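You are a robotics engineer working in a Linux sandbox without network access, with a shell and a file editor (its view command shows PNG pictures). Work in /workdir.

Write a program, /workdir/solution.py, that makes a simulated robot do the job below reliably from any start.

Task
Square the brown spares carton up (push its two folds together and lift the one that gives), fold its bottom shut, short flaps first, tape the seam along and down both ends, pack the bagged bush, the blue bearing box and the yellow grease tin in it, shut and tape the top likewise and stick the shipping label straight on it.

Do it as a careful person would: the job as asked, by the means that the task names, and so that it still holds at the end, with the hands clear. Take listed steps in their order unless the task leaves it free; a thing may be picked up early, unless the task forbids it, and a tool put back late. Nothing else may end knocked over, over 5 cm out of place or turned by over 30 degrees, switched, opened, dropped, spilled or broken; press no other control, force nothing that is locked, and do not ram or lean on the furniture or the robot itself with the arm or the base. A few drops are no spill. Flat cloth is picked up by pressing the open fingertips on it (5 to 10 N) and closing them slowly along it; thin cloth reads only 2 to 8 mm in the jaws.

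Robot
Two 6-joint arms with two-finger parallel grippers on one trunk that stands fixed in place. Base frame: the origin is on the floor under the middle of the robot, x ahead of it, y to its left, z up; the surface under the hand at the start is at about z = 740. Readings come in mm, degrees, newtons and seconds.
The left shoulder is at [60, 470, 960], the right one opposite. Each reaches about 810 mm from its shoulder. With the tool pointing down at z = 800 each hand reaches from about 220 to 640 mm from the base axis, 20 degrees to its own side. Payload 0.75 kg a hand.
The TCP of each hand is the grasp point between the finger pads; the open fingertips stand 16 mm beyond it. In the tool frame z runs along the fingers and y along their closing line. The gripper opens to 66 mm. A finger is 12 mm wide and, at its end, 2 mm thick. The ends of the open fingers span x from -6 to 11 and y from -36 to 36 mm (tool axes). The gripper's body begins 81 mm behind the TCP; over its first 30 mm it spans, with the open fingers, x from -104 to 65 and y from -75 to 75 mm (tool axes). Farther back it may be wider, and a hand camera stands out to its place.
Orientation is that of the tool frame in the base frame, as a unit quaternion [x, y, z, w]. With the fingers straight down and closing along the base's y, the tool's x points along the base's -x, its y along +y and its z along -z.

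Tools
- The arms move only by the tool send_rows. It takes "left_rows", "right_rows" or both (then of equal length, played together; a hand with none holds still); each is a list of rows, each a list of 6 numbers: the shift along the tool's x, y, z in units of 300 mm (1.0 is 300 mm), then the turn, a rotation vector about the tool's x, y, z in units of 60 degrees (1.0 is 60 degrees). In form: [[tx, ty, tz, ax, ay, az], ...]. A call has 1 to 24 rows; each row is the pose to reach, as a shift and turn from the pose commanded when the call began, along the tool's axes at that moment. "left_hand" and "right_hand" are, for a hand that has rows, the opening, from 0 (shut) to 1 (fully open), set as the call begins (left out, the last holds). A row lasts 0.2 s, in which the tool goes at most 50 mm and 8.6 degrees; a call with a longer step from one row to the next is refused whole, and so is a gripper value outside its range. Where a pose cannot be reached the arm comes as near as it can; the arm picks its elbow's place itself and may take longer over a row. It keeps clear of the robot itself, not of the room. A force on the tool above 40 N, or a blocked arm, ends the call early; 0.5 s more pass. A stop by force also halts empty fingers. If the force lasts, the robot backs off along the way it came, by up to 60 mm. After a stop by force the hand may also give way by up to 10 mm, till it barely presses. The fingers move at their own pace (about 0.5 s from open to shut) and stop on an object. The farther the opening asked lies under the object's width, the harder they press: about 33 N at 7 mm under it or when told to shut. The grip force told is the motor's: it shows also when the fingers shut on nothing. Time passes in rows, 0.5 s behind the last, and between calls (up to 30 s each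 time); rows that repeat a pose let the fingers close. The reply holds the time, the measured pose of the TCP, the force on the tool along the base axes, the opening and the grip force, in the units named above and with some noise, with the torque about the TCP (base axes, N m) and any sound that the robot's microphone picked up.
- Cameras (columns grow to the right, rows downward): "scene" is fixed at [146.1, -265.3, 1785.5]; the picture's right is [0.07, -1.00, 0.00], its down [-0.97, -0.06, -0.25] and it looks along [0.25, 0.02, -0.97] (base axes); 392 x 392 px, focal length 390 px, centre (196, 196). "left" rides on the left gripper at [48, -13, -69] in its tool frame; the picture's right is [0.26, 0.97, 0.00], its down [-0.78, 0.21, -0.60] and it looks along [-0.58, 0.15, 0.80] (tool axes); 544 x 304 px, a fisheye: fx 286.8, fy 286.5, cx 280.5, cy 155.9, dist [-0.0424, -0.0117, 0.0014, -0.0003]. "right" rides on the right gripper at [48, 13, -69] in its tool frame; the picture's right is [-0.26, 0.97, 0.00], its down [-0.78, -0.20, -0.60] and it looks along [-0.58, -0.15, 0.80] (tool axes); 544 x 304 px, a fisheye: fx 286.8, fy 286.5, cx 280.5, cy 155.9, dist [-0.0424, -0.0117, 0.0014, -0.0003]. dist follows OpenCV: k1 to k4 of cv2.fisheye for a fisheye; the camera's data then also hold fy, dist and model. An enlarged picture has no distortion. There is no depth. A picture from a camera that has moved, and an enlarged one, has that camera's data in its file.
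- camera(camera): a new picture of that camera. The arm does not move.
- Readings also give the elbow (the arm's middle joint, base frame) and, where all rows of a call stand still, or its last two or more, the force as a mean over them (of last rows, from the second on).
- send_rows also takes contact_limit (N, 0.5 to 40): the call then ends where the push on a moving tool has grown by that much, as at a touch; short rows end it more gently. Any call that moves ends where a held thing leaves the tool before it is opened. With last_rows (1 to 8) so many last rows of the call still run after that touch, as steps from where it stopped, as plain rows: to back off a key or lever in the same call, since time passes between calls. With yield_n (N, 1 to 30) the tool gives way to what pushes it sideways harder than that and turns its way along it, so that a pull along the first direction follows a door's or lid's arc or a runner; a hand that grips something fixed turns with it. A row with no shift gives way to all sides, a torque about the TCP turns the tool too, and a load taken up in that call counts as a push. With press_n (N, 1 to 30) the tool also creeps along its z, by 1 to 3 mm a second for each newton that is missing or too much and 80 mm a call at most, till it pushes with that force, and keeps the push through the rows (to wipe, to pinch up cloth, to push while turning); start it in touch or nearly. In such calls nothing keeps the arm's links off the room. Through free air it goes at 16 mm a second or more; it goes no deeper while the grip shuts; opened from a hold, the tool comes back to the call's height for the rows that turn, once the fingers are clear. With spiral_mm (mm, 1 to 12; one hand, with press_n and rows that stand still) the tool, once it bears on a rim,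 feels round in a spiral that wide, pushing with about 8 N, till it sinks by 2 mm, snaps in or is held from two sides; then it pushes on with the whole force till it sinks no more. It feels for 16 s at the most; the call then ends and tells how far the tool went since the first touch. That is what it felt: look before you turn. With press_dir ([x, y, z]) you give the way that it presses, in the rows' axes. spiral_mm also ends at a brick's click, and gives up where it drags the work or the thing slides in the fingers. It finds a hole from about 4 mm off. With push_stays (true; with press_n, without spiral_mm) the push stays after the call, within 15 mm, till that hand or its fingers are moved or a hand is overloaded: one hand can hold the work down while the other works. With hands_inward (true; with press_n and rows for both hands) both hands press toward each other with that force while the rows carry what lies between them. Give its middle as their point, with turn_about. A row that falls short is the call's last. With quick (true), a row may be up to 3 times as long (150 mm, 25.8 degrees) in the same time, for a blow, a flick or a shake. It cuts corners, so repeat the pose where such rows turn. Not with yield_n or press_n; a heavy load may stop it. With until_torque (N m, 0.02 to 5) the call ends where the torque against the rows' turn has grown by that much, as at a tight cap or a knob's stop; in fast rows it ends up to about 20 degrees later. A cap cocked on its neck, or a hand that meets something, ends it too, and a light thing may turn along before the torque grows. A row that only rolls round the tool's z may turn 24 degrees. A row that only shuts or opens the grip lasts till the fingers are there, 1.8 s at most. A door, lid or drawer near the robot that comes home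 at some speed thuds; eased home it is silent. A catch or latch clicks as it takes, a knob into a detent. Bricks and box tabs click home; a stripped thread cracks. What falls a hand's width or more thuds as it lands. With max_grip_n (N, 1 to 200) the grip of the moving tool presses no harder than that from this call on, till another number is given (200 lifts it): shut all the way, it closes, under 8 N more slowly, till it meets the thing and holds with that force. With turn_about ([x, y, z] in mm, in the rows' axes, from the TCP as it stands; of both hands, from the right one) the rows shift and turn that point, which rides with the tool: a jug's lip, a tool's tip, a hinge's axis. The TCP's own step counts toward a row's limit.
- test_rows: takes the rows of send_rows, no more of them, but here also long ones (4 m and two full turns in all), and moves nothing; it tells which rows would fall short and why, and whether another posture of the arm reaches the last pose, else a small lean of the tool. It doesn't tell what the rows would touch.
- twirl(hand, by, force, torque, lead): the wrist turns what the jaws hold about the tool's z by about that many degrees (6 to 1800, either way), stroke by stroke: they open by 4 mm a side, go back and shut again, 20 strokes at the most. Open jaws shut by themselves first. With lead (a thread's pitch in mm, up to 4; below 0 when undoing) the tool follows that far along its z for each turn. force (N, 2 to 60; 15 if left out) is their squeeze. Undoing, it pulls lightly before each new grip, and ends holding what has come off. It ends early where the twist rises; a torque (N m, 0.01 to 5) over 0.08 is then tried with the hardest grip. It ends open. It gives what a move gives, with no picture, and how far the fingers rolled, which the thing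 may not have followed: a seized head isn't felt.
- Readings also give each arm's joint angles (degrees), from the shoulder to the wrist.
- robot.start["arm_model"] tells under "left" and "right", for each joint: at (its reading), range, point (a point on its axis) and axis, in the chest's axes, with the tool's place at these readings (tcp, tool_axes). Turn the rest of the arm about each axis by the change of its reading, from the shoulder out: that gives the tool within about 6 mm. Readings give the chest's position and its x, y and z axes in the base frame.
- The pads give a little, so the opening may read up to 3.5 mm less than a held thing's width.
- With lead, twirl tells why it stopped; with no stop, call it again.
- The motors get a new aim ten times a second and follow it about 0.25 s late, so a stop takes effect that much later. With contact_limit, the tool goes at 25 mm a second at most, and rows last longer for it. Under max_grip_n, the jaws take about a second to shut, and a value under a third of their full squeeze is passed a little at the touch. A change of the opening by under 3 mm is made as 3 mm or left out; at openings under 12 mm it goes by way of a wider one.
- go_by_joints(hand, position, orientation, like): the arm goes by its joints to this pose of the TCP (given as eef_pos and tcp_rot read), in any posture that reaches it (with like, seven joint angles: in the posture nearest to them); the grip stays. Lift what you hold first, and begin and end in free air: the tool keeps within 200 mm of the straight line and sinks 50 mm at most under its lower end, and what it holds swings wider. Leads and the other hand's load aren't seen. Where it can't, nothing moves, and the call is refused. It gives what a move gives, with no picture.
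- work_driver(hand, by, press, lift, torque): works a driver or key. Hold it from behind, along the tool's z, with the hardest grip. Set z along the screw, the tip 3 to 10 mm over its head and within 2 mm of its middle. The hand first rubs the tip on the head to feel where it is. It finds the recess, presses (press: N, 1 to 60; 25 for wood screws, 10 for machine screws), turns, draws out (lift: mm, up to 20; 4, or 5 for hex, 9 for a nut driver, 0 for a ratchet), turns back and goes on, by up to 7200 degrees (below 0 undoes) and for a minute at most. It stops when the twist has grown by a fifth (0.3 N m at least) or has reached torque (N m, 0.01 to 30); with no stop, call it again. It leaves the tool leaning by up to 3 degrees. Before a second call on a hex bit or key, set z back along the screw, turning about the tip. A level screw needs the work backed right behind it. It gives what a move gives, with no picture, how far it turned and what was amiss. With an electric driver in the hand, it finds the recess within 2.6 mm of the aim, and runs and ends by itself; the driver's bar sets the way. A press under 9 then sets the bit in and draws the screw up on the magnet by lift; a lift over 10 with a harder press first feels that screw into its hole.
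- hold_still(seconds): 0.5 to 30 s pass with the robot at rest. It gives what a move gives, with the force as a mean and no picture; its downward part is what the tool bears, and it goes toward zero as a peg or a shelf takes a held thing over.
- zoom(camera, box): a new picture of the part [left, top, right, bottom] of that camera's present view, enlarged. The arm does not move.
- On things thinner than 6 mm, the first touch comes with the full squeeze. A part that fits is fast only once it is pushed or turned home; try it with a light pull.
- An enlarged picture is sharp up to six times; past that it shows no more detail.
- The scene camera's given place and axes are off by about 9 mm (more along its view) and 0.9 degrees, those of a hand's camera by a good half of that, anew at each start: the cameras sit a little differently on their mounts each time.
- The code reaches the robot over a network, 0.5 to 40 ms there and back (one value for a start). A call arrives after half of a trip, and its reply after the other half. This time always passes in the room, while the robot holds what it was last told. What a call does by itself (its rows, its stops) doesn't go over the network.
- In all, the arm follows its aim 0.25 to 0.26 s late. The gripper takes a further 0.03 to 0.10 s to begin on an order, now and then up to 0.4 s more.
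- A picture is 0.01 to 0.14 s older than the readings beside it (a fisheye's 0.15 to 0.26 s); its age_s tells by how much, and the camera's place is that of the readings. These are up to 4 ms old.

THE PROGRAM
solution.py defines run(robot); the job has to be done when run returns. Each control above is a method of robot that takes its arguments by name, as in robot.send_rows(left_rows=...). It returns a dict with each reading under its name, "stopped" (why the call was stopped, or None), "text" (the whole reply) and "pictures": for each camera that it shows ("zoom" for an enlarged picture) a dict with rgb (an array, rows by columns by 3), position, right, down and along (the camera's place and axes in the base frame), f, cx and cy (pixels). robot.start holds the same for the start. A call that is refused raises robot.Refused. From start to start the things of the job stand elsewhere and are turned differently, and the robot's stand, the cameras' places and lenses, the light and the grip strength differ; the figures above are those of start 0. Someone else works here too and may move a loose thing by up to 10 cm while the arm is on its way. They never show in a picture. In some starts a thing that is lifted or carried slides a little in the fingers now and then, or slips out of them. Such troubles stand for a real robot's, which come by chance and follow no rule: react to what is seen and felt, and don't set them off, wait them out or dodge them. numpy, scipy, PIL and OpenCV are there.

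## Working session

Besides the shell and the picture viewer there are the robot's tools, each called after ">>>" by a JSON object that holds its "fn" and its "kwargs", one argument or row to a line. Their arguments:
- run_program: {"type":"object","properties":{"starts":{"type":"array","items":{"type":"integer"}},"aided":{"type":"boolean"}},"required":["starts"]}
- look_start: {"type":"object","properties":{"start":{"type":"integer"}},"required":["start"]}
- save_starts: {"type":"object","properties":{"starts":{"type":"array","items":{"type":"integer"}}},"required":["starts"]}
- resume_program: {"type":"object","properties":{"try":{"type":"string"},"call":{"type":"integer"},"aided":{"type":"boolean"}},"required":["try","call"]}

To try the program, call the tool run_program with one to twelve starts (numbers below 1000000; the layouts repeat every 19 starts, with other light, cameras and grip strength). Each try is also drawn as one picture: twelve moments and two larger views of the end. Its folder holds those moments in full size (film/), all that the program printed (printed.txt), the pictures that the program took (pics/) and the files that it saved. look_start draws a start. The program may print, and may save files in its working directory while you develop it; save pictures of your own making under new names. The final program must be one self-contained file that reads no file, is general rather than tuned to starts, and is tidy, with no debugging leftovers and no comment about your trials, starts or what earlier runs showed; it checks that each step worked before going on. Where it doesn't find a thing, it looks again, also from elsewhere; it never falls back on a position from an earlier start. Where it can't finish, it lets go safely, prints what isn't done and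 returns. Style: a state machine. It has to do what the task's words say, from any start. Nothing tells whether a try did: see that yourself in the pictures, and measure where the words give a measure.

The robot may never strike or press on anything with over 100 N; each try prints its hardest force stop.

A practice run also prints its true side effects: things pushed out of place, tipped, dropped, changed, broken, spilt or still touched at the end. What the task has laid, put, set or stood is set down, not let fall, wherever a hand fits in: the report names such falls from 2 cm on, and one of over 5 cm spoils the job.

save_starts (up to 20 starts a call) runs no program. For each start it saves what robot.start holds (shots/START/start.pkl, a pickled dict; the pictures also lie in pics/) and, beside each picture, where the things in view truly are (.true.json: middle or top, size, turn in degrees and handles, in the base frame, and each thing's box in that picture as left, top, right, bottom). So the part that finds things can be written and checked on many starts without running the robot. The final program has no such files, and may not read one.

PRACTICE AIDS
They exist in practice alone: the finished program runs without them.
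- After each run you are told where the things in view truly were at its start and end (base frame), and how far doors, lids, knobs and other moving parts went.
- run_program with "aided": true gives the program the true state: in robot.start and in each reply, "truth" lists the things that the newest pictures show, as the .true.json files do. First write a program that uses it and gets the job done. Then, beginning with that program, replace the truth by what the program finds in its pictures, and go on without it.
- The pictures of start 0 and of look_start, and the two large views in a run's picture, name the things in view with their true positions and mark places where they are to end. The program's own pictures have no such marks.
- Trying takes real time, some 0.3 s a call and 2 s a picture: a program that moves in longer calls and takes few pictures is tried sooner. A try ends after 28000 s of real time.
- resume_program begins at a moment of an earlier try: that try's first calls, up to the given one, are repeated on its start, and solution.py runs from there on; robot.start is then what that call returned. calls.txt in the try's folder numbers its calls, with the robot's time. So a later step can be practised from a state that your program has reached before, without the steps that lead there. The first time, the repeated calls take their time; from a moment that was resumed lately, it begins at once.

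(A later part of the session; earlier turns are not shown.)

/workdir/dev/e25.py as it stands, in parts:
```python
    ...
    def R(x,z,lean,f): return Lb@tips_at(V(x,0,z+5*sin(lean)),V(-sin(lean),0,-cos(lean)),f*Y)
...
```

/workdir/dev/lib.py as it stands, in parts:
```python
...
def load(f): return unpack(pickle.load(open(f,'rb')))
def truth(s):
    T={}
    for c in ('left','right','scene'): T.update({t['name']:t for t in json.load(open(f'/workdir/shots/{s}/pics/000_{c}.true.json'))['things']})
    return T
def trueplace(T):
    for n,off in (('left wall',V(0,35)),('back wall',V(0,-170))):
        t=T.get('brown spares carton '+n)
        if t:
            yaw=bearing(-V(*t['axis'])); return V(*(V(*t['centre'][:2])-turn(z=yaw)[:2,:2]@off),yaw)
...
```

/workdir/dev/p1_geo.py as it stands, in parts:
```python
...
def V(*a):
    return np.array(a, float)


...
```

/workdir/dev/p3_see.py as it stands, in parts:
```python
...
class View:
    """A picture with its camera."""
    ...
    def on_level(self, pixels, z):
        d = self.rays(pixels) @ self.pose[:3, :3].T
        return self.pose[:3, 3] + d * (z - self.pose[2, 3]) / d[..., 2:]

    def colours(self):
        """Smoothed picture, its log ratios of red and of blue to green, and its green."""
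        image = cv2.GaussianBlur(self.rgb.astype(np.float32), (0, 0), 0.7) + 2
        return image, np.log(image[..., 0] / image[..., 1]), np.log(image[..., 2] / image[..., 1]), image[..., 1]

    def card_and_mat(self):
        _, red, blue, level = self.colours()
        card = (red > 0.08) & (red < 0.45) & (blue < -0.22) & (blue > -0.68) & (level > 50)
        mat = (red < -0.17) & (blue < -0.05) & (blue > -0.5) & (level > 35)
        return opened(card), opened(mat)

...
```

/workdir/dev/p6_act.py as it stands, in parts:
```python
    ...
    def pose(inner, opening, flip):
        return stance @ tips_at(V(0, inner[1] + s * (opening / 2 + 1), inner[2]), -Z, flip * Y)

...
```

View /workdir/tmp/a.png

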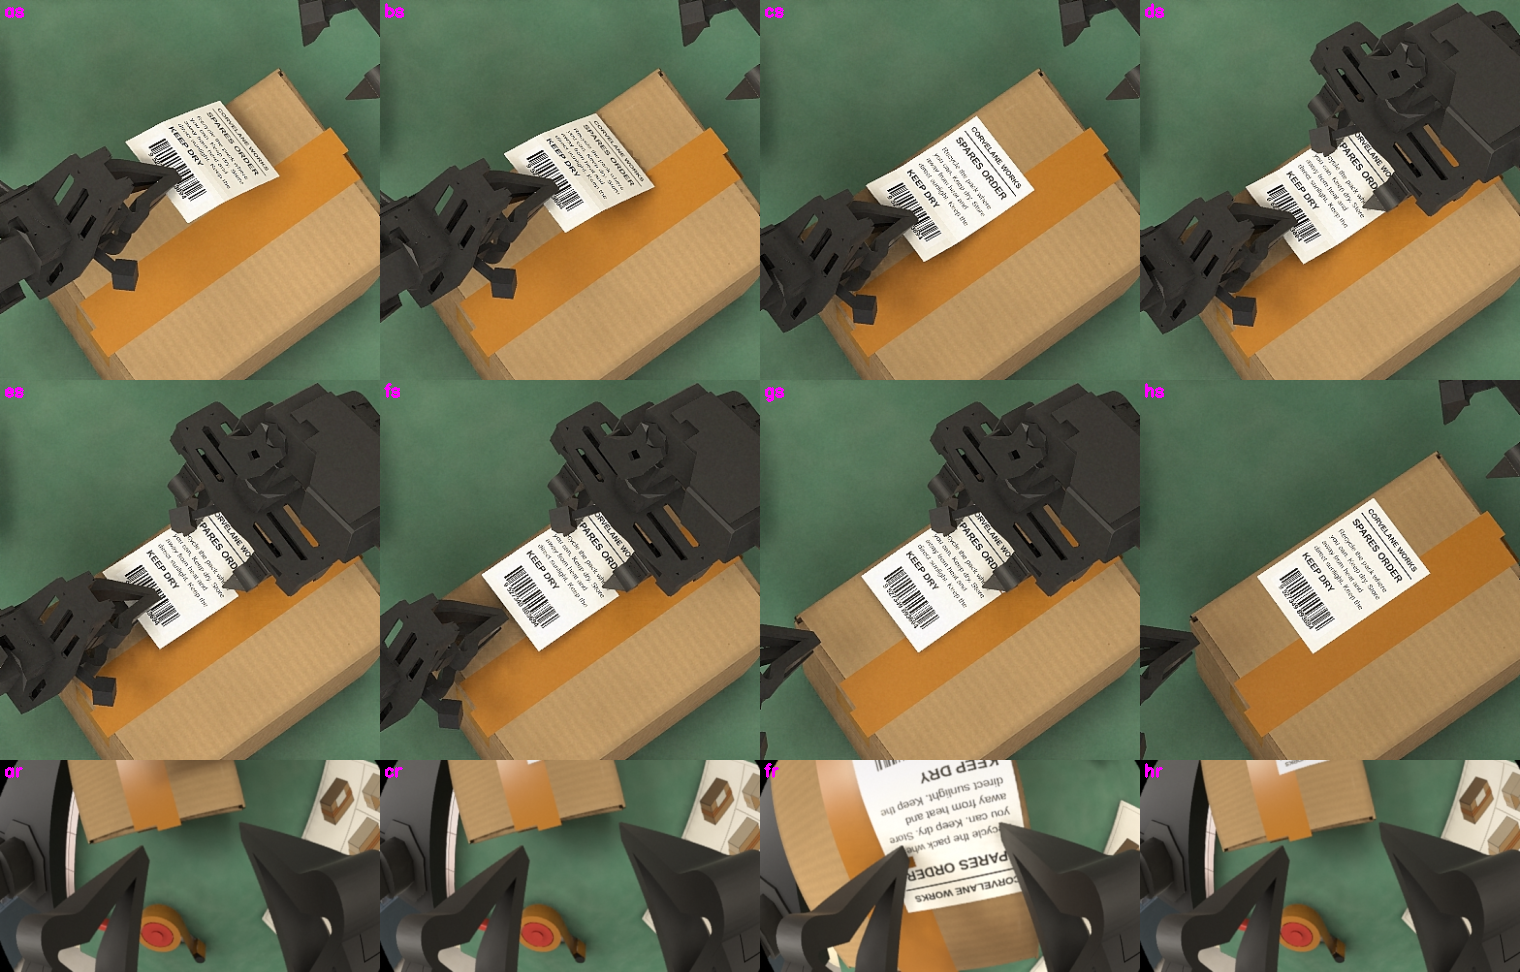

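```bash
cd /workdir; cat > dev/t11.py <<'E'
exec(open('/workdir/dev/lib.py').read())
np.set_printoptions(precision=2)
out={}
for s in range(19):
    st=pickle.load(open(f'/workdir/shots/{s}/start.pkl','rb'))
    for cam in ('scene','left','right'):
        v=View(st['pictures'][cam]); im,r,b,l=v.colours(); card,mat=v.card_and_mat()
        if mat.sum()<3000: continue
        m=V(np.median(r[mat]),np.median(b[mat]),np.median(l[mat])); out.setdefault('mat '+cam,[]).append(m)
        def add(k,sel):
            if sel.sum()>12: out.setdefault(k+' '+cam,[]).append(V(np.median(r[sel])-m[0],np.median(b[sel])-m[1],np.median(l[sel])/m[2]))
        add('card',card)
        for t in json.load(open(f'/workdir/shots/{s}/pics/000_{cam}.true.json'))['things']:
            if 'box' not in t: continue
            x0,y0,x1,y1=t['box']; R=np.zeros(r.shape,bool); R[max(y0,0):y1,max(x0,0):x1]=1
            n=t['name']
            if 'tin' in n: add('yellow',R&(b<-0.8))
            if 'bearing' in n: add('blue',R&(b>0.2))
            if 'bush' in n: add('bush',R&(r>m[0]+0.12)&(l>0.8*m[2])&(b>m[1]))
            if n=='shipping label': add('label',R&(l>1.3*m[2]))
            if 'feeder' in n: add('feeder',R&(l<0.8*m[2])&~mat)
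            if 'gun' in n: add('red',R&(r>0.85)&(b>-0.5)); add('orange',R&(r>0.25)&(b<-0.7))
for k in sorted(out): a=np.array(out[k]); print(k.ljust(14),len(a),a.min(0),np.median(a,0),a.max(0))
for s in range(19):
    st=pickle.load(open(f'/workdir/shots/{s}/start.pkl','rb')); v=View(st['pictures']['scene'])
    T=truth(s); p=trueplace(T)
    print(s,v.pose[:3,3].round(),v.rgb.shape[:2],round(v.f[0]),v.on_level(V([0,196],[392,196],[196,392]),740)[:,:2].round().ravel(),*[n[:2]+str(T[n]['centre'][:2]) for n in ('bagged bush','blue bearing box','yellow grease tin') if n in T])
E
python3 dev/t11.py
```

```text
blue left      15 [-0.26  0.54  0.65] [-0.12  0.72  0.74] [0.09 0.77 0.93]
blue right     7 [-0.16  0.58  0.73] [-0.1   0.66  0.83] [-0.04  0.69  0.92]
blue scene     19 [-0.23  0.57  0.65] [-0.1   0.67  0.76] [0.06 0.74 0.86]
bush left      17 [0.28 0.12 1.05] [0.32 0.17 1.16] [0.35 0.19 1.65]
bush right     15 [0.21 0.11 0.84] [0.27 0.15 1.21] [0.33 0.2  2.02]
bush scene     19 [0.27 0.15 1.16] [0.31 0.17 1.32] [0.32 0.2  1.57]
card left      19 [ 0.52 -0.16  0.64] [ 0.53 -0.16  1.08] [ 0.56 -0.1   1.15]
card right     19 [ 0.51 -0.16  1.07] [ 0.53 -0.15  1.15] [ 0.55 -0.14  1.23]
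card scene     19 [ 0.51 -0.16  1.06] [ 0.52 -0.15  1.13] [ 0.55 -0.14  1.18]
feeder left    18 [0.24 0.18 0.39] [0.28 0.21 0.59] [0.29 0.24 0.7 ]
feeder right   17 [0.25 0.1  0.31] [0.29 0.16 0.43] [0.36 0.2  0.73]
feeder scene   18 [0.27 0.18 0.63] [0.28 0.22 0.67] [0.3  0.23 0.73]
label left     19 [0.27 0.14 1.61] [0.33 0.18 1.78] [0.36 0.23 2.03]
label right    17 [0.28 0.14 1.63] [0.31 0.18 1.93] [0.35 0.23 2.07]
label scene    19 [0.27 0.15 1.65] [0.31 0.19 1.81] [0.35 0.25 2.18]
mat left       19 [-0.39 -0.25 88.19] [ -0.31  -0.21 128.98] [ -0.26  -0.13 159.31]
mat right      19 [ -0.38  -0.28 105.69] [ -0.3   -0.2  121.15] [ -0.26  -0.15 156.97]
mat scene      19 [-0.39 -0.27 98.89] [ -0.3   -0.21 126.33] [ -0.26  -0.15 152.68]
orange left    2 [ 0.59 -0.97  0.45] [ 0.63 -0.77  0.79] [ 0.67 -0.57  1.14]
orange right   7 [ 0.69 -0.79  0.59] [ 0.75 -0.68  0.7 ] [ 0.76 -0.58  0.87]
orange scene   7 [ 0.69 -0.66  0.61] [ 0.73 -0.57  0.78] [ 0.75 -0.52  0.92]
red right      7 [ 1.31 -0.01  0.35] [1.33 0.03 0.46] [1.36 0.05 0.52]
red scene      6 [ 1.24 -0.03  0.36] [1.33 0.04 0.46] [1.37 0.05 0.5 ]
yellow left    15 [ 0.37 -1.82  1.42] [ 0.45 -0.96  1.6 ] [ 0.52 -0.66  1.7 ]
yellow right   9 [ 0.29 -1.17  0.64] [ 0.43 -1.03  1.49] [ 0.5  -0.81  1.84]
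yellow scene   17 [ 0.3  -1.83  1.49] [ 0.45 -1.    1.62] [ 0.51 -0.69  1.75]
0 [ 146. -265. 1786.] (392, 392) 390 [ 382.  295.  455. -789.  -77. -280.] ba[295.0, 28.0] bl[350.0, 136.0] ye[474.0, 160.0]
1 [  74.  -17. 1694.] (392, 392) 500 [ 599.  245.  351. -534.  112.  -29.] ba[269.0, 177.0] bl[232.0, -16.0] ye[282.0, 89.0]
2 [ 129.  127. 1721.] (392, 392) 447 [ 744.  -47.  -95. -471.  130.  125.] ba[319.0, 103.0] bl[318.0, 8.0] ye[414.0, 170.0]
3 [ 128.  350. 2063.] (392, 392) 513 [ 878.  181.  -48. -398.  145.  324.] ba[327.0, 292.0] bl[441.0, 125.0] ye[447.0, 219.0]
4 [ 236.  -60. 1841.] (392, 392) 400 [ 380.  478.  338. -608. -159.  -45.] ba[350.0, 161.0] bl[393.0, 317.0] ye[508.0, 260.0]
5 [ 262.   90. 1752.] (392, 392) 419 [ 876.  -25.  -32. -462.  224.  169.] ba[473.0, 161.0] bl[450.0, 46.0] ye[334.0, 78.0]
6 [ 137. -155. 1766.] (392, 392) 462 [ 386.  299.  403. -598.  -23. -158.] ba[402.0, 0.0] bl[260.0, 67.0] ye[333.0, 157.0]
7 [ 282.  -97. 1768.] (392, 392) 412 [ 590.  335.  333. -625.   12.  -25.] ba[479.0, 24.0] bl[333.0, 129.0] ye[444.0, 146.0]
8 [   3. -270. 1721.] (392, 392) 428 [ 267.  293.  499. -646.  -45. -282.] ba[329.0, 3.0] bl[396.0, -95.0] ye[284.0, 150.0]
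9 [  28.  -11. 1747.] (392, 392) 494 [ 526.  273.  256. -538.   14.   -7.] ba[343.0, 62.0] bl[235.0, 46.0] ye[375.0, 186.0]
10 [ 281.  -56. 1772.] (392, 392) 478 [ 856.   83.  323. -645.  253.  -34.] ba[431.0, 41.0] bl[551.0, 107.0] ye[454.0, 125.0]
11 [ 135. -239. 1766.] (392, 392) 404 [ 381.  340.  570. -693.    7. -263.] ba[462.0, 65.0] bl[306.0, 42.0] ye[328.0, 162.0]
12 [-129.  293. 1656.] (392, 392) 465 [ 647.  120.  -64. -499.   -0.  145.] ba[275.0, 37.0] bl[240.0, 118.0] ye[332.0, 224.0]
13 [  82.  -54. 2126.] (392, 392) 538 [ 460.  437.  379. -598.  -70.  -42.] ba[369.0, 117.0] bl[284.0, 238.0] ye[261.0, 49.0]
14 [ 270.  -13. 1786.] (392, 392) 397 [ 866.   54.  -25. -534.  151.  168.] ba[594.0, -177.0] bl[340.0, -8.0] ye[468.0, 214.0]
15 [ -16.  -28. 1739.] (392, 392) 452 [ 323.  470.  412. -453.  -56.  -32.] ba[311.0, 337.0] bl[373.0, 262.0] ye[337.0, 143.0]
16 [ 190. -102. 1793.] (392, 392) 443 [ 798.   53.  190. -730.  135.  -60.] ba[390.0, -87.0] bl[437.0, 65.0] ye[299.0, -51.0]
17 [  80. -349. 2085.] (392, 392) 524 [ 185.  306.  686. -618.    2. -391.] ba[307.0, -25.0] bl[303.0, 199.0] ye[389.0, 65.0]
18 [ 255.  -80. 1753.] (392, 392) 401 [ 535.  350.  204. -591.  -78.   37.] ba[367.0, 85.0] bl[273.0, 157.0] ye[394.0, 191.0]
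```

```bash
cd /workdir; wc -l dev/p*.py dev/harness.py; cat dev/p1_geo.py dev/p2_arm.py
```

```text
   84 dev/p1_geo.py
  255 dev/p2_arm.py
  146 dev/p3_see.py
  145 dev/p4_cal.py
  133 dev/p5_plan.py
  282 dev/p6_act.py
   41 dev/p7_pack.py
  122 dev/harness.py
 1208 total
import itertools

import cv2
import numpy as np
from numpy.linalg import inv, norm
from scipy import ndimage
from scipy.optimize import least_squares
from scipy.spatial.transform import Rotation

# ---------------------------------------------------------------- geometry (mm, degrees, 4x4 poses)

HANDS = ('left', 'right')
TABLE = 740.0


def V(*a):
    return np.array(a, float)


X, Y, Z = np.eye(3)


def unit(v):
    return np.asarray(v, float) / norm(v)


def sin(a):
    return np.sin(np.radians(a))


def cos(a):
    return np.cos(np.radians(a))


def wrap(a, period=360):
    return (a + period / 2) % period - period / 2


def bearing(v):
    return np.degrees(np.arctan2(v[1], v[0]))


def shift(x=0.0, y=0.0, z=0.0):
    T = np.eye(4)
    T[:3, 3] = x, y, z
    return T


def turn(x=0.0, y=0.0, z=0.0):
    T = np.eye(4)
    T[:3, :3] = cv2.Rodrigues(np.radians(V(x, y, z)))[0]
    return T


def small(v):
    return shift(*v[:3]) @ turn(*v[3:6])


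def rotvec(R):
    return np.degrees(Rotation.from_matrix(R[:3, :3]).as_rotvec())


def local(A, B):
    """Shift and turn from pose A to pose B along A's axes."""
    D = inv(A) @ B
    return np.r_[D[:3, 3], rotvec(D)]


def apply(T, points):
    return np.asarray(points, float) @ T[:3, :3].T + T[:3, 3]


def facing(point, z, y):
    """Pose at the point with this z axis and its y axis as near to y as can be."""
    T = shift(*point)
    z = unit(z)
    x = unit(np.cross(y, z))
    T[:3, :3] = np.column_stack([x, np.cross(z, x), z])
    return T


DOWN = turn(y=180)
TIP = shift(z=-16)  # from the fingertips to the TCP


# ---------------------------------------------------------------- arms

SHOULDER = {'left': V(60, 470, 960), 'right': V(60, -470, 960)}
SIGN = {'left': -1, 'right': 1}
UPPER, ELBOW_OFFSET, FORE, WRIST = 305.9, 11.23, 300.0, 199.7
LIMITS = V([-175, 175], [-104, 70], [2, 178], [-175, 175], [-105, 126], [-175, 175])
FRICTION = V(0.08, 0.74, 0.42, 0.16, 0.2, 0.16)  # degrees by which a joint trails its command
STIFFNESS = V(84, 280, 230, 60, 96, 12)  # N m per radian


class Trouble(Exception):
    """A step did not work out."""


def links(hand, q):
    """Poses of the shoulder, the elbow, the forearm's end, the wrist and the TCP."""
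    s = SIGN[hand]
    shoulder = shift(*SHOULDER[hand]) @ turn(z=s * q[0])
    elbow = shoulder @ turn(y=q[1] + ELBOW_OFFSET) @ shift(z=UPPER) @ turn(y=q[2] - ELBOW_OFFSET)
    fore = elbow @ shift(z=FORE) @ turn(z=s * q[3])
    wrist = fore @ turn(y=q[4])
    return shoulder, elbow, fore, wrist, wrist @ turn(z=s * q[5]) @ shift(z=WRIST)


def forward(hand, q):
    return links(hand, q)[-1]


def inverse(hand, T):
    """Both elbow-up joint solutions for a TCP pose; none where it is out of reach."""
    s = SIGN[hand]
    w = T[:3, 3] - T[:3, 2] * WRIST - SHOULDER[hand]
    d = norm(w)
    if not 30 < d < UPPER + FORE - 0.5:
        return []
    azimuth, polar = bearing(w), bearing([w[2], norm(w[:2])])
    q2 = polar - np.degrees(np.arccos((UPPER ** 2 + d * d - FORE ** 2) / (2 * UPPER * d))) - ELBOW_OFFSET
    pitch = polar + np.degrees(np.arccos((FORE ** 2 + d * d - UPPER ** 2) / (2 * FORE * d)))
    M = (turn(z=azimuth) @ turn(y=pitch)).T @ T
    q4, q5, q6 = bearing(M[:2, 2]), np.degrees(np.arccos(np.clip(M[2, 2], -1, 1))), bearing([-M[2, 0], M[2, 1]])
    return [V(s * azimuth, q2, pitch - q2, wrap(s * q4 + flip), bend, wrap(s * q6 + flip))
            for flip, bend in ((0, q5), (180, -q5))]


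def margin(q):
    return np.minimum(q - LIMITS[:, 0], LIMITS[:, 1] - q).min()


def jacobian(hand, q):
    """TCP motion (m, rad; base axes) for each joint's motion (rad)."""
    shoulder, elbow, fore, wrist, tool = links(hand, q)
    s = SIGN[hand]
    axes = np.array([s * Z, shoulder[:3, 1], elbow[:3, 1], s * fore[:3, 2], fore[:3, 1], s * tool[:3, 2]])
    pivots = np.array([T[:3, 3] for T in (shoulder, shoulder, elbow, fore, fore, fore)])
    return np.hstack([np.cross(axes, tool[:3, 3] - pivots) / 1000, axes]).T


def sag(q):
    """Degrees by which the joints sink under the arm's own weight."""
    upper, fore, tool = sin(q[1] + ELBOW_OFFSET), sin(q[1] + q[2]), forward('right', np.r_[0, q[1:]])[0, 2]
    return V(0, 1.1 * upper + 0.42 * fore + 0.4 * tool, 0.38 * fore + 0.35 * tool, 0, 0, 0)


class Arm:
    """One arm: its calibration, where it is, where it should be and what it was told."""

    load = np.zeros((0, 4))  # balls that fill what the hand carries, in the tool's frame

    def __init__(self, hand):
        self.hand = hand
        self.offset = np.zeros(6)  # true minus read joint angles
        self.base = np.zeros(3)  # true minus given place of the shoulder
        self.mount = np.zeros(6)  # true against given place of the camera
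        self.read = self.goal = self.sent = None
        self.way = np.zeros(6)  # side of the friction on which each joint lies
        self.trim = np.zeros(6)
        self.push = np.zeros(6)  # force and torque that the tool should exert

    @property
    def pose(self):
        return shift(*self.base) @ forward(self.hand, self.read + self.offset)

    @property
    def aim(self):
        return shift(*self.base) @ forward(self.hand, self.goal + self.offset)

    def solve(self, T, near=None, room=1.5):
        found = [q - self.offset for q in inverse(self.hand, shift(*-self.base) @ T)]
        if near is not None:
            found.sort(key=lambda q: np.abs(q - near).sum())
        return found[0] if found and margin(found[0]) > room else None

    def command(self, q, push):
        """The joint command that brings the soft arm to q while it exerts this push."""
        self.way = np.clip(self.way + 2 * (q - self.goal), -1, 1)
        self.goal, self.push = q, push
        bend = np.degrees(jacobian(self.hand, q).T @ push / STIFFNESS)
        sent = q - sag(q) + self.way * FRICTION + self.trim + bend
        return np.clip(sent, LIMITS[:, 0] + 0.3, LIMITS[:, 1] - 0.3)

    def rest(self):
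        """After a stop the robot takes the measured pose as its command."""
        self.goal, self.sent = self.read.copy(), self.read.copy()
        self.way, self.trim, self.push = np.zeros((3, 6))


class Rig:
    """The robot, moved and read in calibrated poses."""

    def __init__(self, robot):
        self.robot = robot
        self.reading = {}
        self.arm = {hand: Arm(hand) for hand in HANDS}
        self.scene_mount = np.zeros(6)
        self.scene_given = dict(robot.start['pictures']['scene'], rgb=None)
        self.note(robot.start)
        self.rest()

    def rest(self):
        for arm in self.arm.values():
            arm.rest()

    def note(self, reply):
        self.reading.update({k: v for k, v in reply.items() if k.startswith(HANDS)})
        for hand, arm in self.arm.items():
            arm.read = np.delete(V(*self.reading[hand + '_joint angles']), 2)
        return reply

    def pose(self, hand):
        return self.arm[hand].pose

    def aim(self, hand):
        return self.arm[hand].aim

    def force(self, hand):
        return V(*self.reading[hand + '_force'])

    def width(self, hand):
        return self.reading[hand + '_grip_width']

    def move(self, ways, step=40, swing=7, **options):
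        """Go straight through each hand's poses; returns why the robot stopped, or None."""
        ways = {hand: list(np.reshape(way, (-1, 4, 4))) for hand, way in ways.items()}
        count = max(map(len, ways.values()))
        ways = {hand: [self.aim(hand)] + way + way[-1:] * (count - len(way)) for hand, way in ways.items()}
        paths = {hand: [self.arm[hand].goal] for hand in ways}
        for i in range(count):
            legs = {hand: local(way[i], way[i + 1]) for hand, way in ways.items()}
            rows = int(max(max(norm(leg[:3]) / step, norm(leg[3:]) / swing) for leg in legs.values())) + 1
            for hand, leg in legs.items():
                for j in range(1, rows + 1):
                    T = ways[hand][i] @ small(leg * j / rows)
                    q = self.arm[hand].solve(T, paths[hand][-1])
                    if q is None:
                        raise Trouble(f'the {hand} hand cannot reach {T[:3, 3].round()}')
                    paths[hand].append(q)
        return self.play({hand: path[1:] for hand, path in paths.items()}, **options)

    def play(self, paths, push=None, grip=None, **options):
        """Play joint paths; the pushes change evenly on the way, the grips at its start."""
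        count = len(next(iter(paths.values())))
        joints = {}
        for hand, path in paths.items():
            arm = self.arm[hand]
            end = np.r_[push[hand], 0, 0, 0][:6] if hand in (push or {}) else arm.push
            pushes = np.linspace(arm.push, end, count + 1)[1:]
            joints[hand] = [arm.sent] + [arm.command(q, w) for q, w in zip(path, pushes)]
        rows = []
        for i in range(count):
            legs = [local(forward(hand, q[i]), forward(hand, q[i + 1])) for hand, q in joints.items()]
            parts = int(max(max(norm(leg[:3]) / 47, norm(leg[3:]) / 8.2) for leg in legs)) + 1
            rows += [{hand: q[i] + (q[i + 1] - q[i]) * (j + 1) / parts for hand, q in joints.items()}
                     for j in range(parts)]
        options.update({hand + '_hand': float(np.clip(mm / 66, 0, 1)) for hand, mm in (grip or {}).items()})
        for first in range(0, len(rows), 24):
            part = rows[first:first + 24]
            for hand in paths:
                start = forward(hand, self.arm[hand].sent)
                options[hand + '_rows'] = [(local(start, forward(hand, row[hand])) / np.repeat([300, 60], 3)).tolist()
                                           for row in part]
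                self.arm[hand].sent = part[-1][hand]
            stopped = self.note(self.robot.send_rows(**options))['stopped']
            if stopped:
                self.rest()
                return stopped
        return None

    def glide(self, hand, q, step=5, **options):
        """Go by the joints, gently."""
        here = self.arm[hand].goal
        return self.play({hand: np.linspace(here, q, int(np.abs((q - here) * V(1.5, 1.5, 1.5, 1, 1, 1)).max() / step) + 2)[1:]}, **options)

    def stay(self, hands, rows=3, **options):
        return self.play({hand: [self.arm[hand].goal] * rows for hand in hands}, **options)

    def settle(self, hands, within=1.5, tries=2):
        """Take up what the soft joints still lack."""
        for _ in range(tries):
            late = [hand for hand in hands if norm(local(self.pose(hand), self.aim(hand))[:3]) > within]
            if not late:
                break
            for arm in (self.arm[hand] for hand in late):
                lack = arm.goal - arm.read
                arm.way = np.where(np.abs(lack) > 0.15, np.sign(lack), arm.way)
                arm.trim = np.clip(arm.trim + 0.8 * lack, -3, 3)
            self.stay(late, 2)

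    def grip(self, openings, rows=4, **options):
        return self.stay(openings, rows, grip=openings, **options)

    def jump(self, hand, T, near=None):
        """Go by the joints through free air."""
        arm = self.arm[hand]
        q = arm.solve(T, near)
        if q is None:
            raise Trouble(f'the {hand} hand cannot reach {T[:3, 3].round()}')
        arm.trim = np.zeros(6)
        sent = arm.command(q, np.zeros(6))
        told = forward(hand, sent)
        try:
            reply = self.robot.go_by_joints(hand=hand, position=told[:3, 3].tolist(),
                                            orientation=Rotation.from_matrix(told[:3, :3]).as_quat().tolist(),
                                            like=np.insert(sent, 2, 0).tolist())
        except self.robot.Refused as refusal:
            arm.goal = arm.read.copy()
            raise Trouble(f'the {hand} arm has no free way: {refusal}')
        arm.sent = sent
        if self.note(reply)['stopped']:
            self.rest()
            raise Trouble(f'the {hand} arm was stopped: {reply["stopped"]}')

    def picture(self, camera, data):
        view = View(data)
        if camera == 'scene':
            seat = View(self.scene_given).pose
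            view.pose = seat @ small(self.scene_mount) @ inv(seat) @ view.pose
        else:
            arm = self.arm[camera]
            view.on_tool = inv(forward(camera, arm.read)) @ view.pose
            view.joints = arm.read
            view.pose = arm.pose @ remount(view.on_tool, arm.mount)
        return view

    def see(self, camera):
        return self.picture(camera, self.note(self.robot.camera(camera=camera))['pictures'][camera])

    def look(self, point, size):
        """An enlarged scene picture of about this many mm round a point."""
        whole = self.picture('scene', self.scene_given)
        half = min(size / 2 * whole.f[0] / norm(point - whole.pose[:3, 3]), whole.centre.min() - 1)
        u = np.clip(whole.project(point), half, 2 * whole.centre - half)
        reply = self.robot.zoom(camera='scene', box=np.r_[u - half, u + half].tolist())
        return self.picture('scene', reply['pictures']['zoom'])
```

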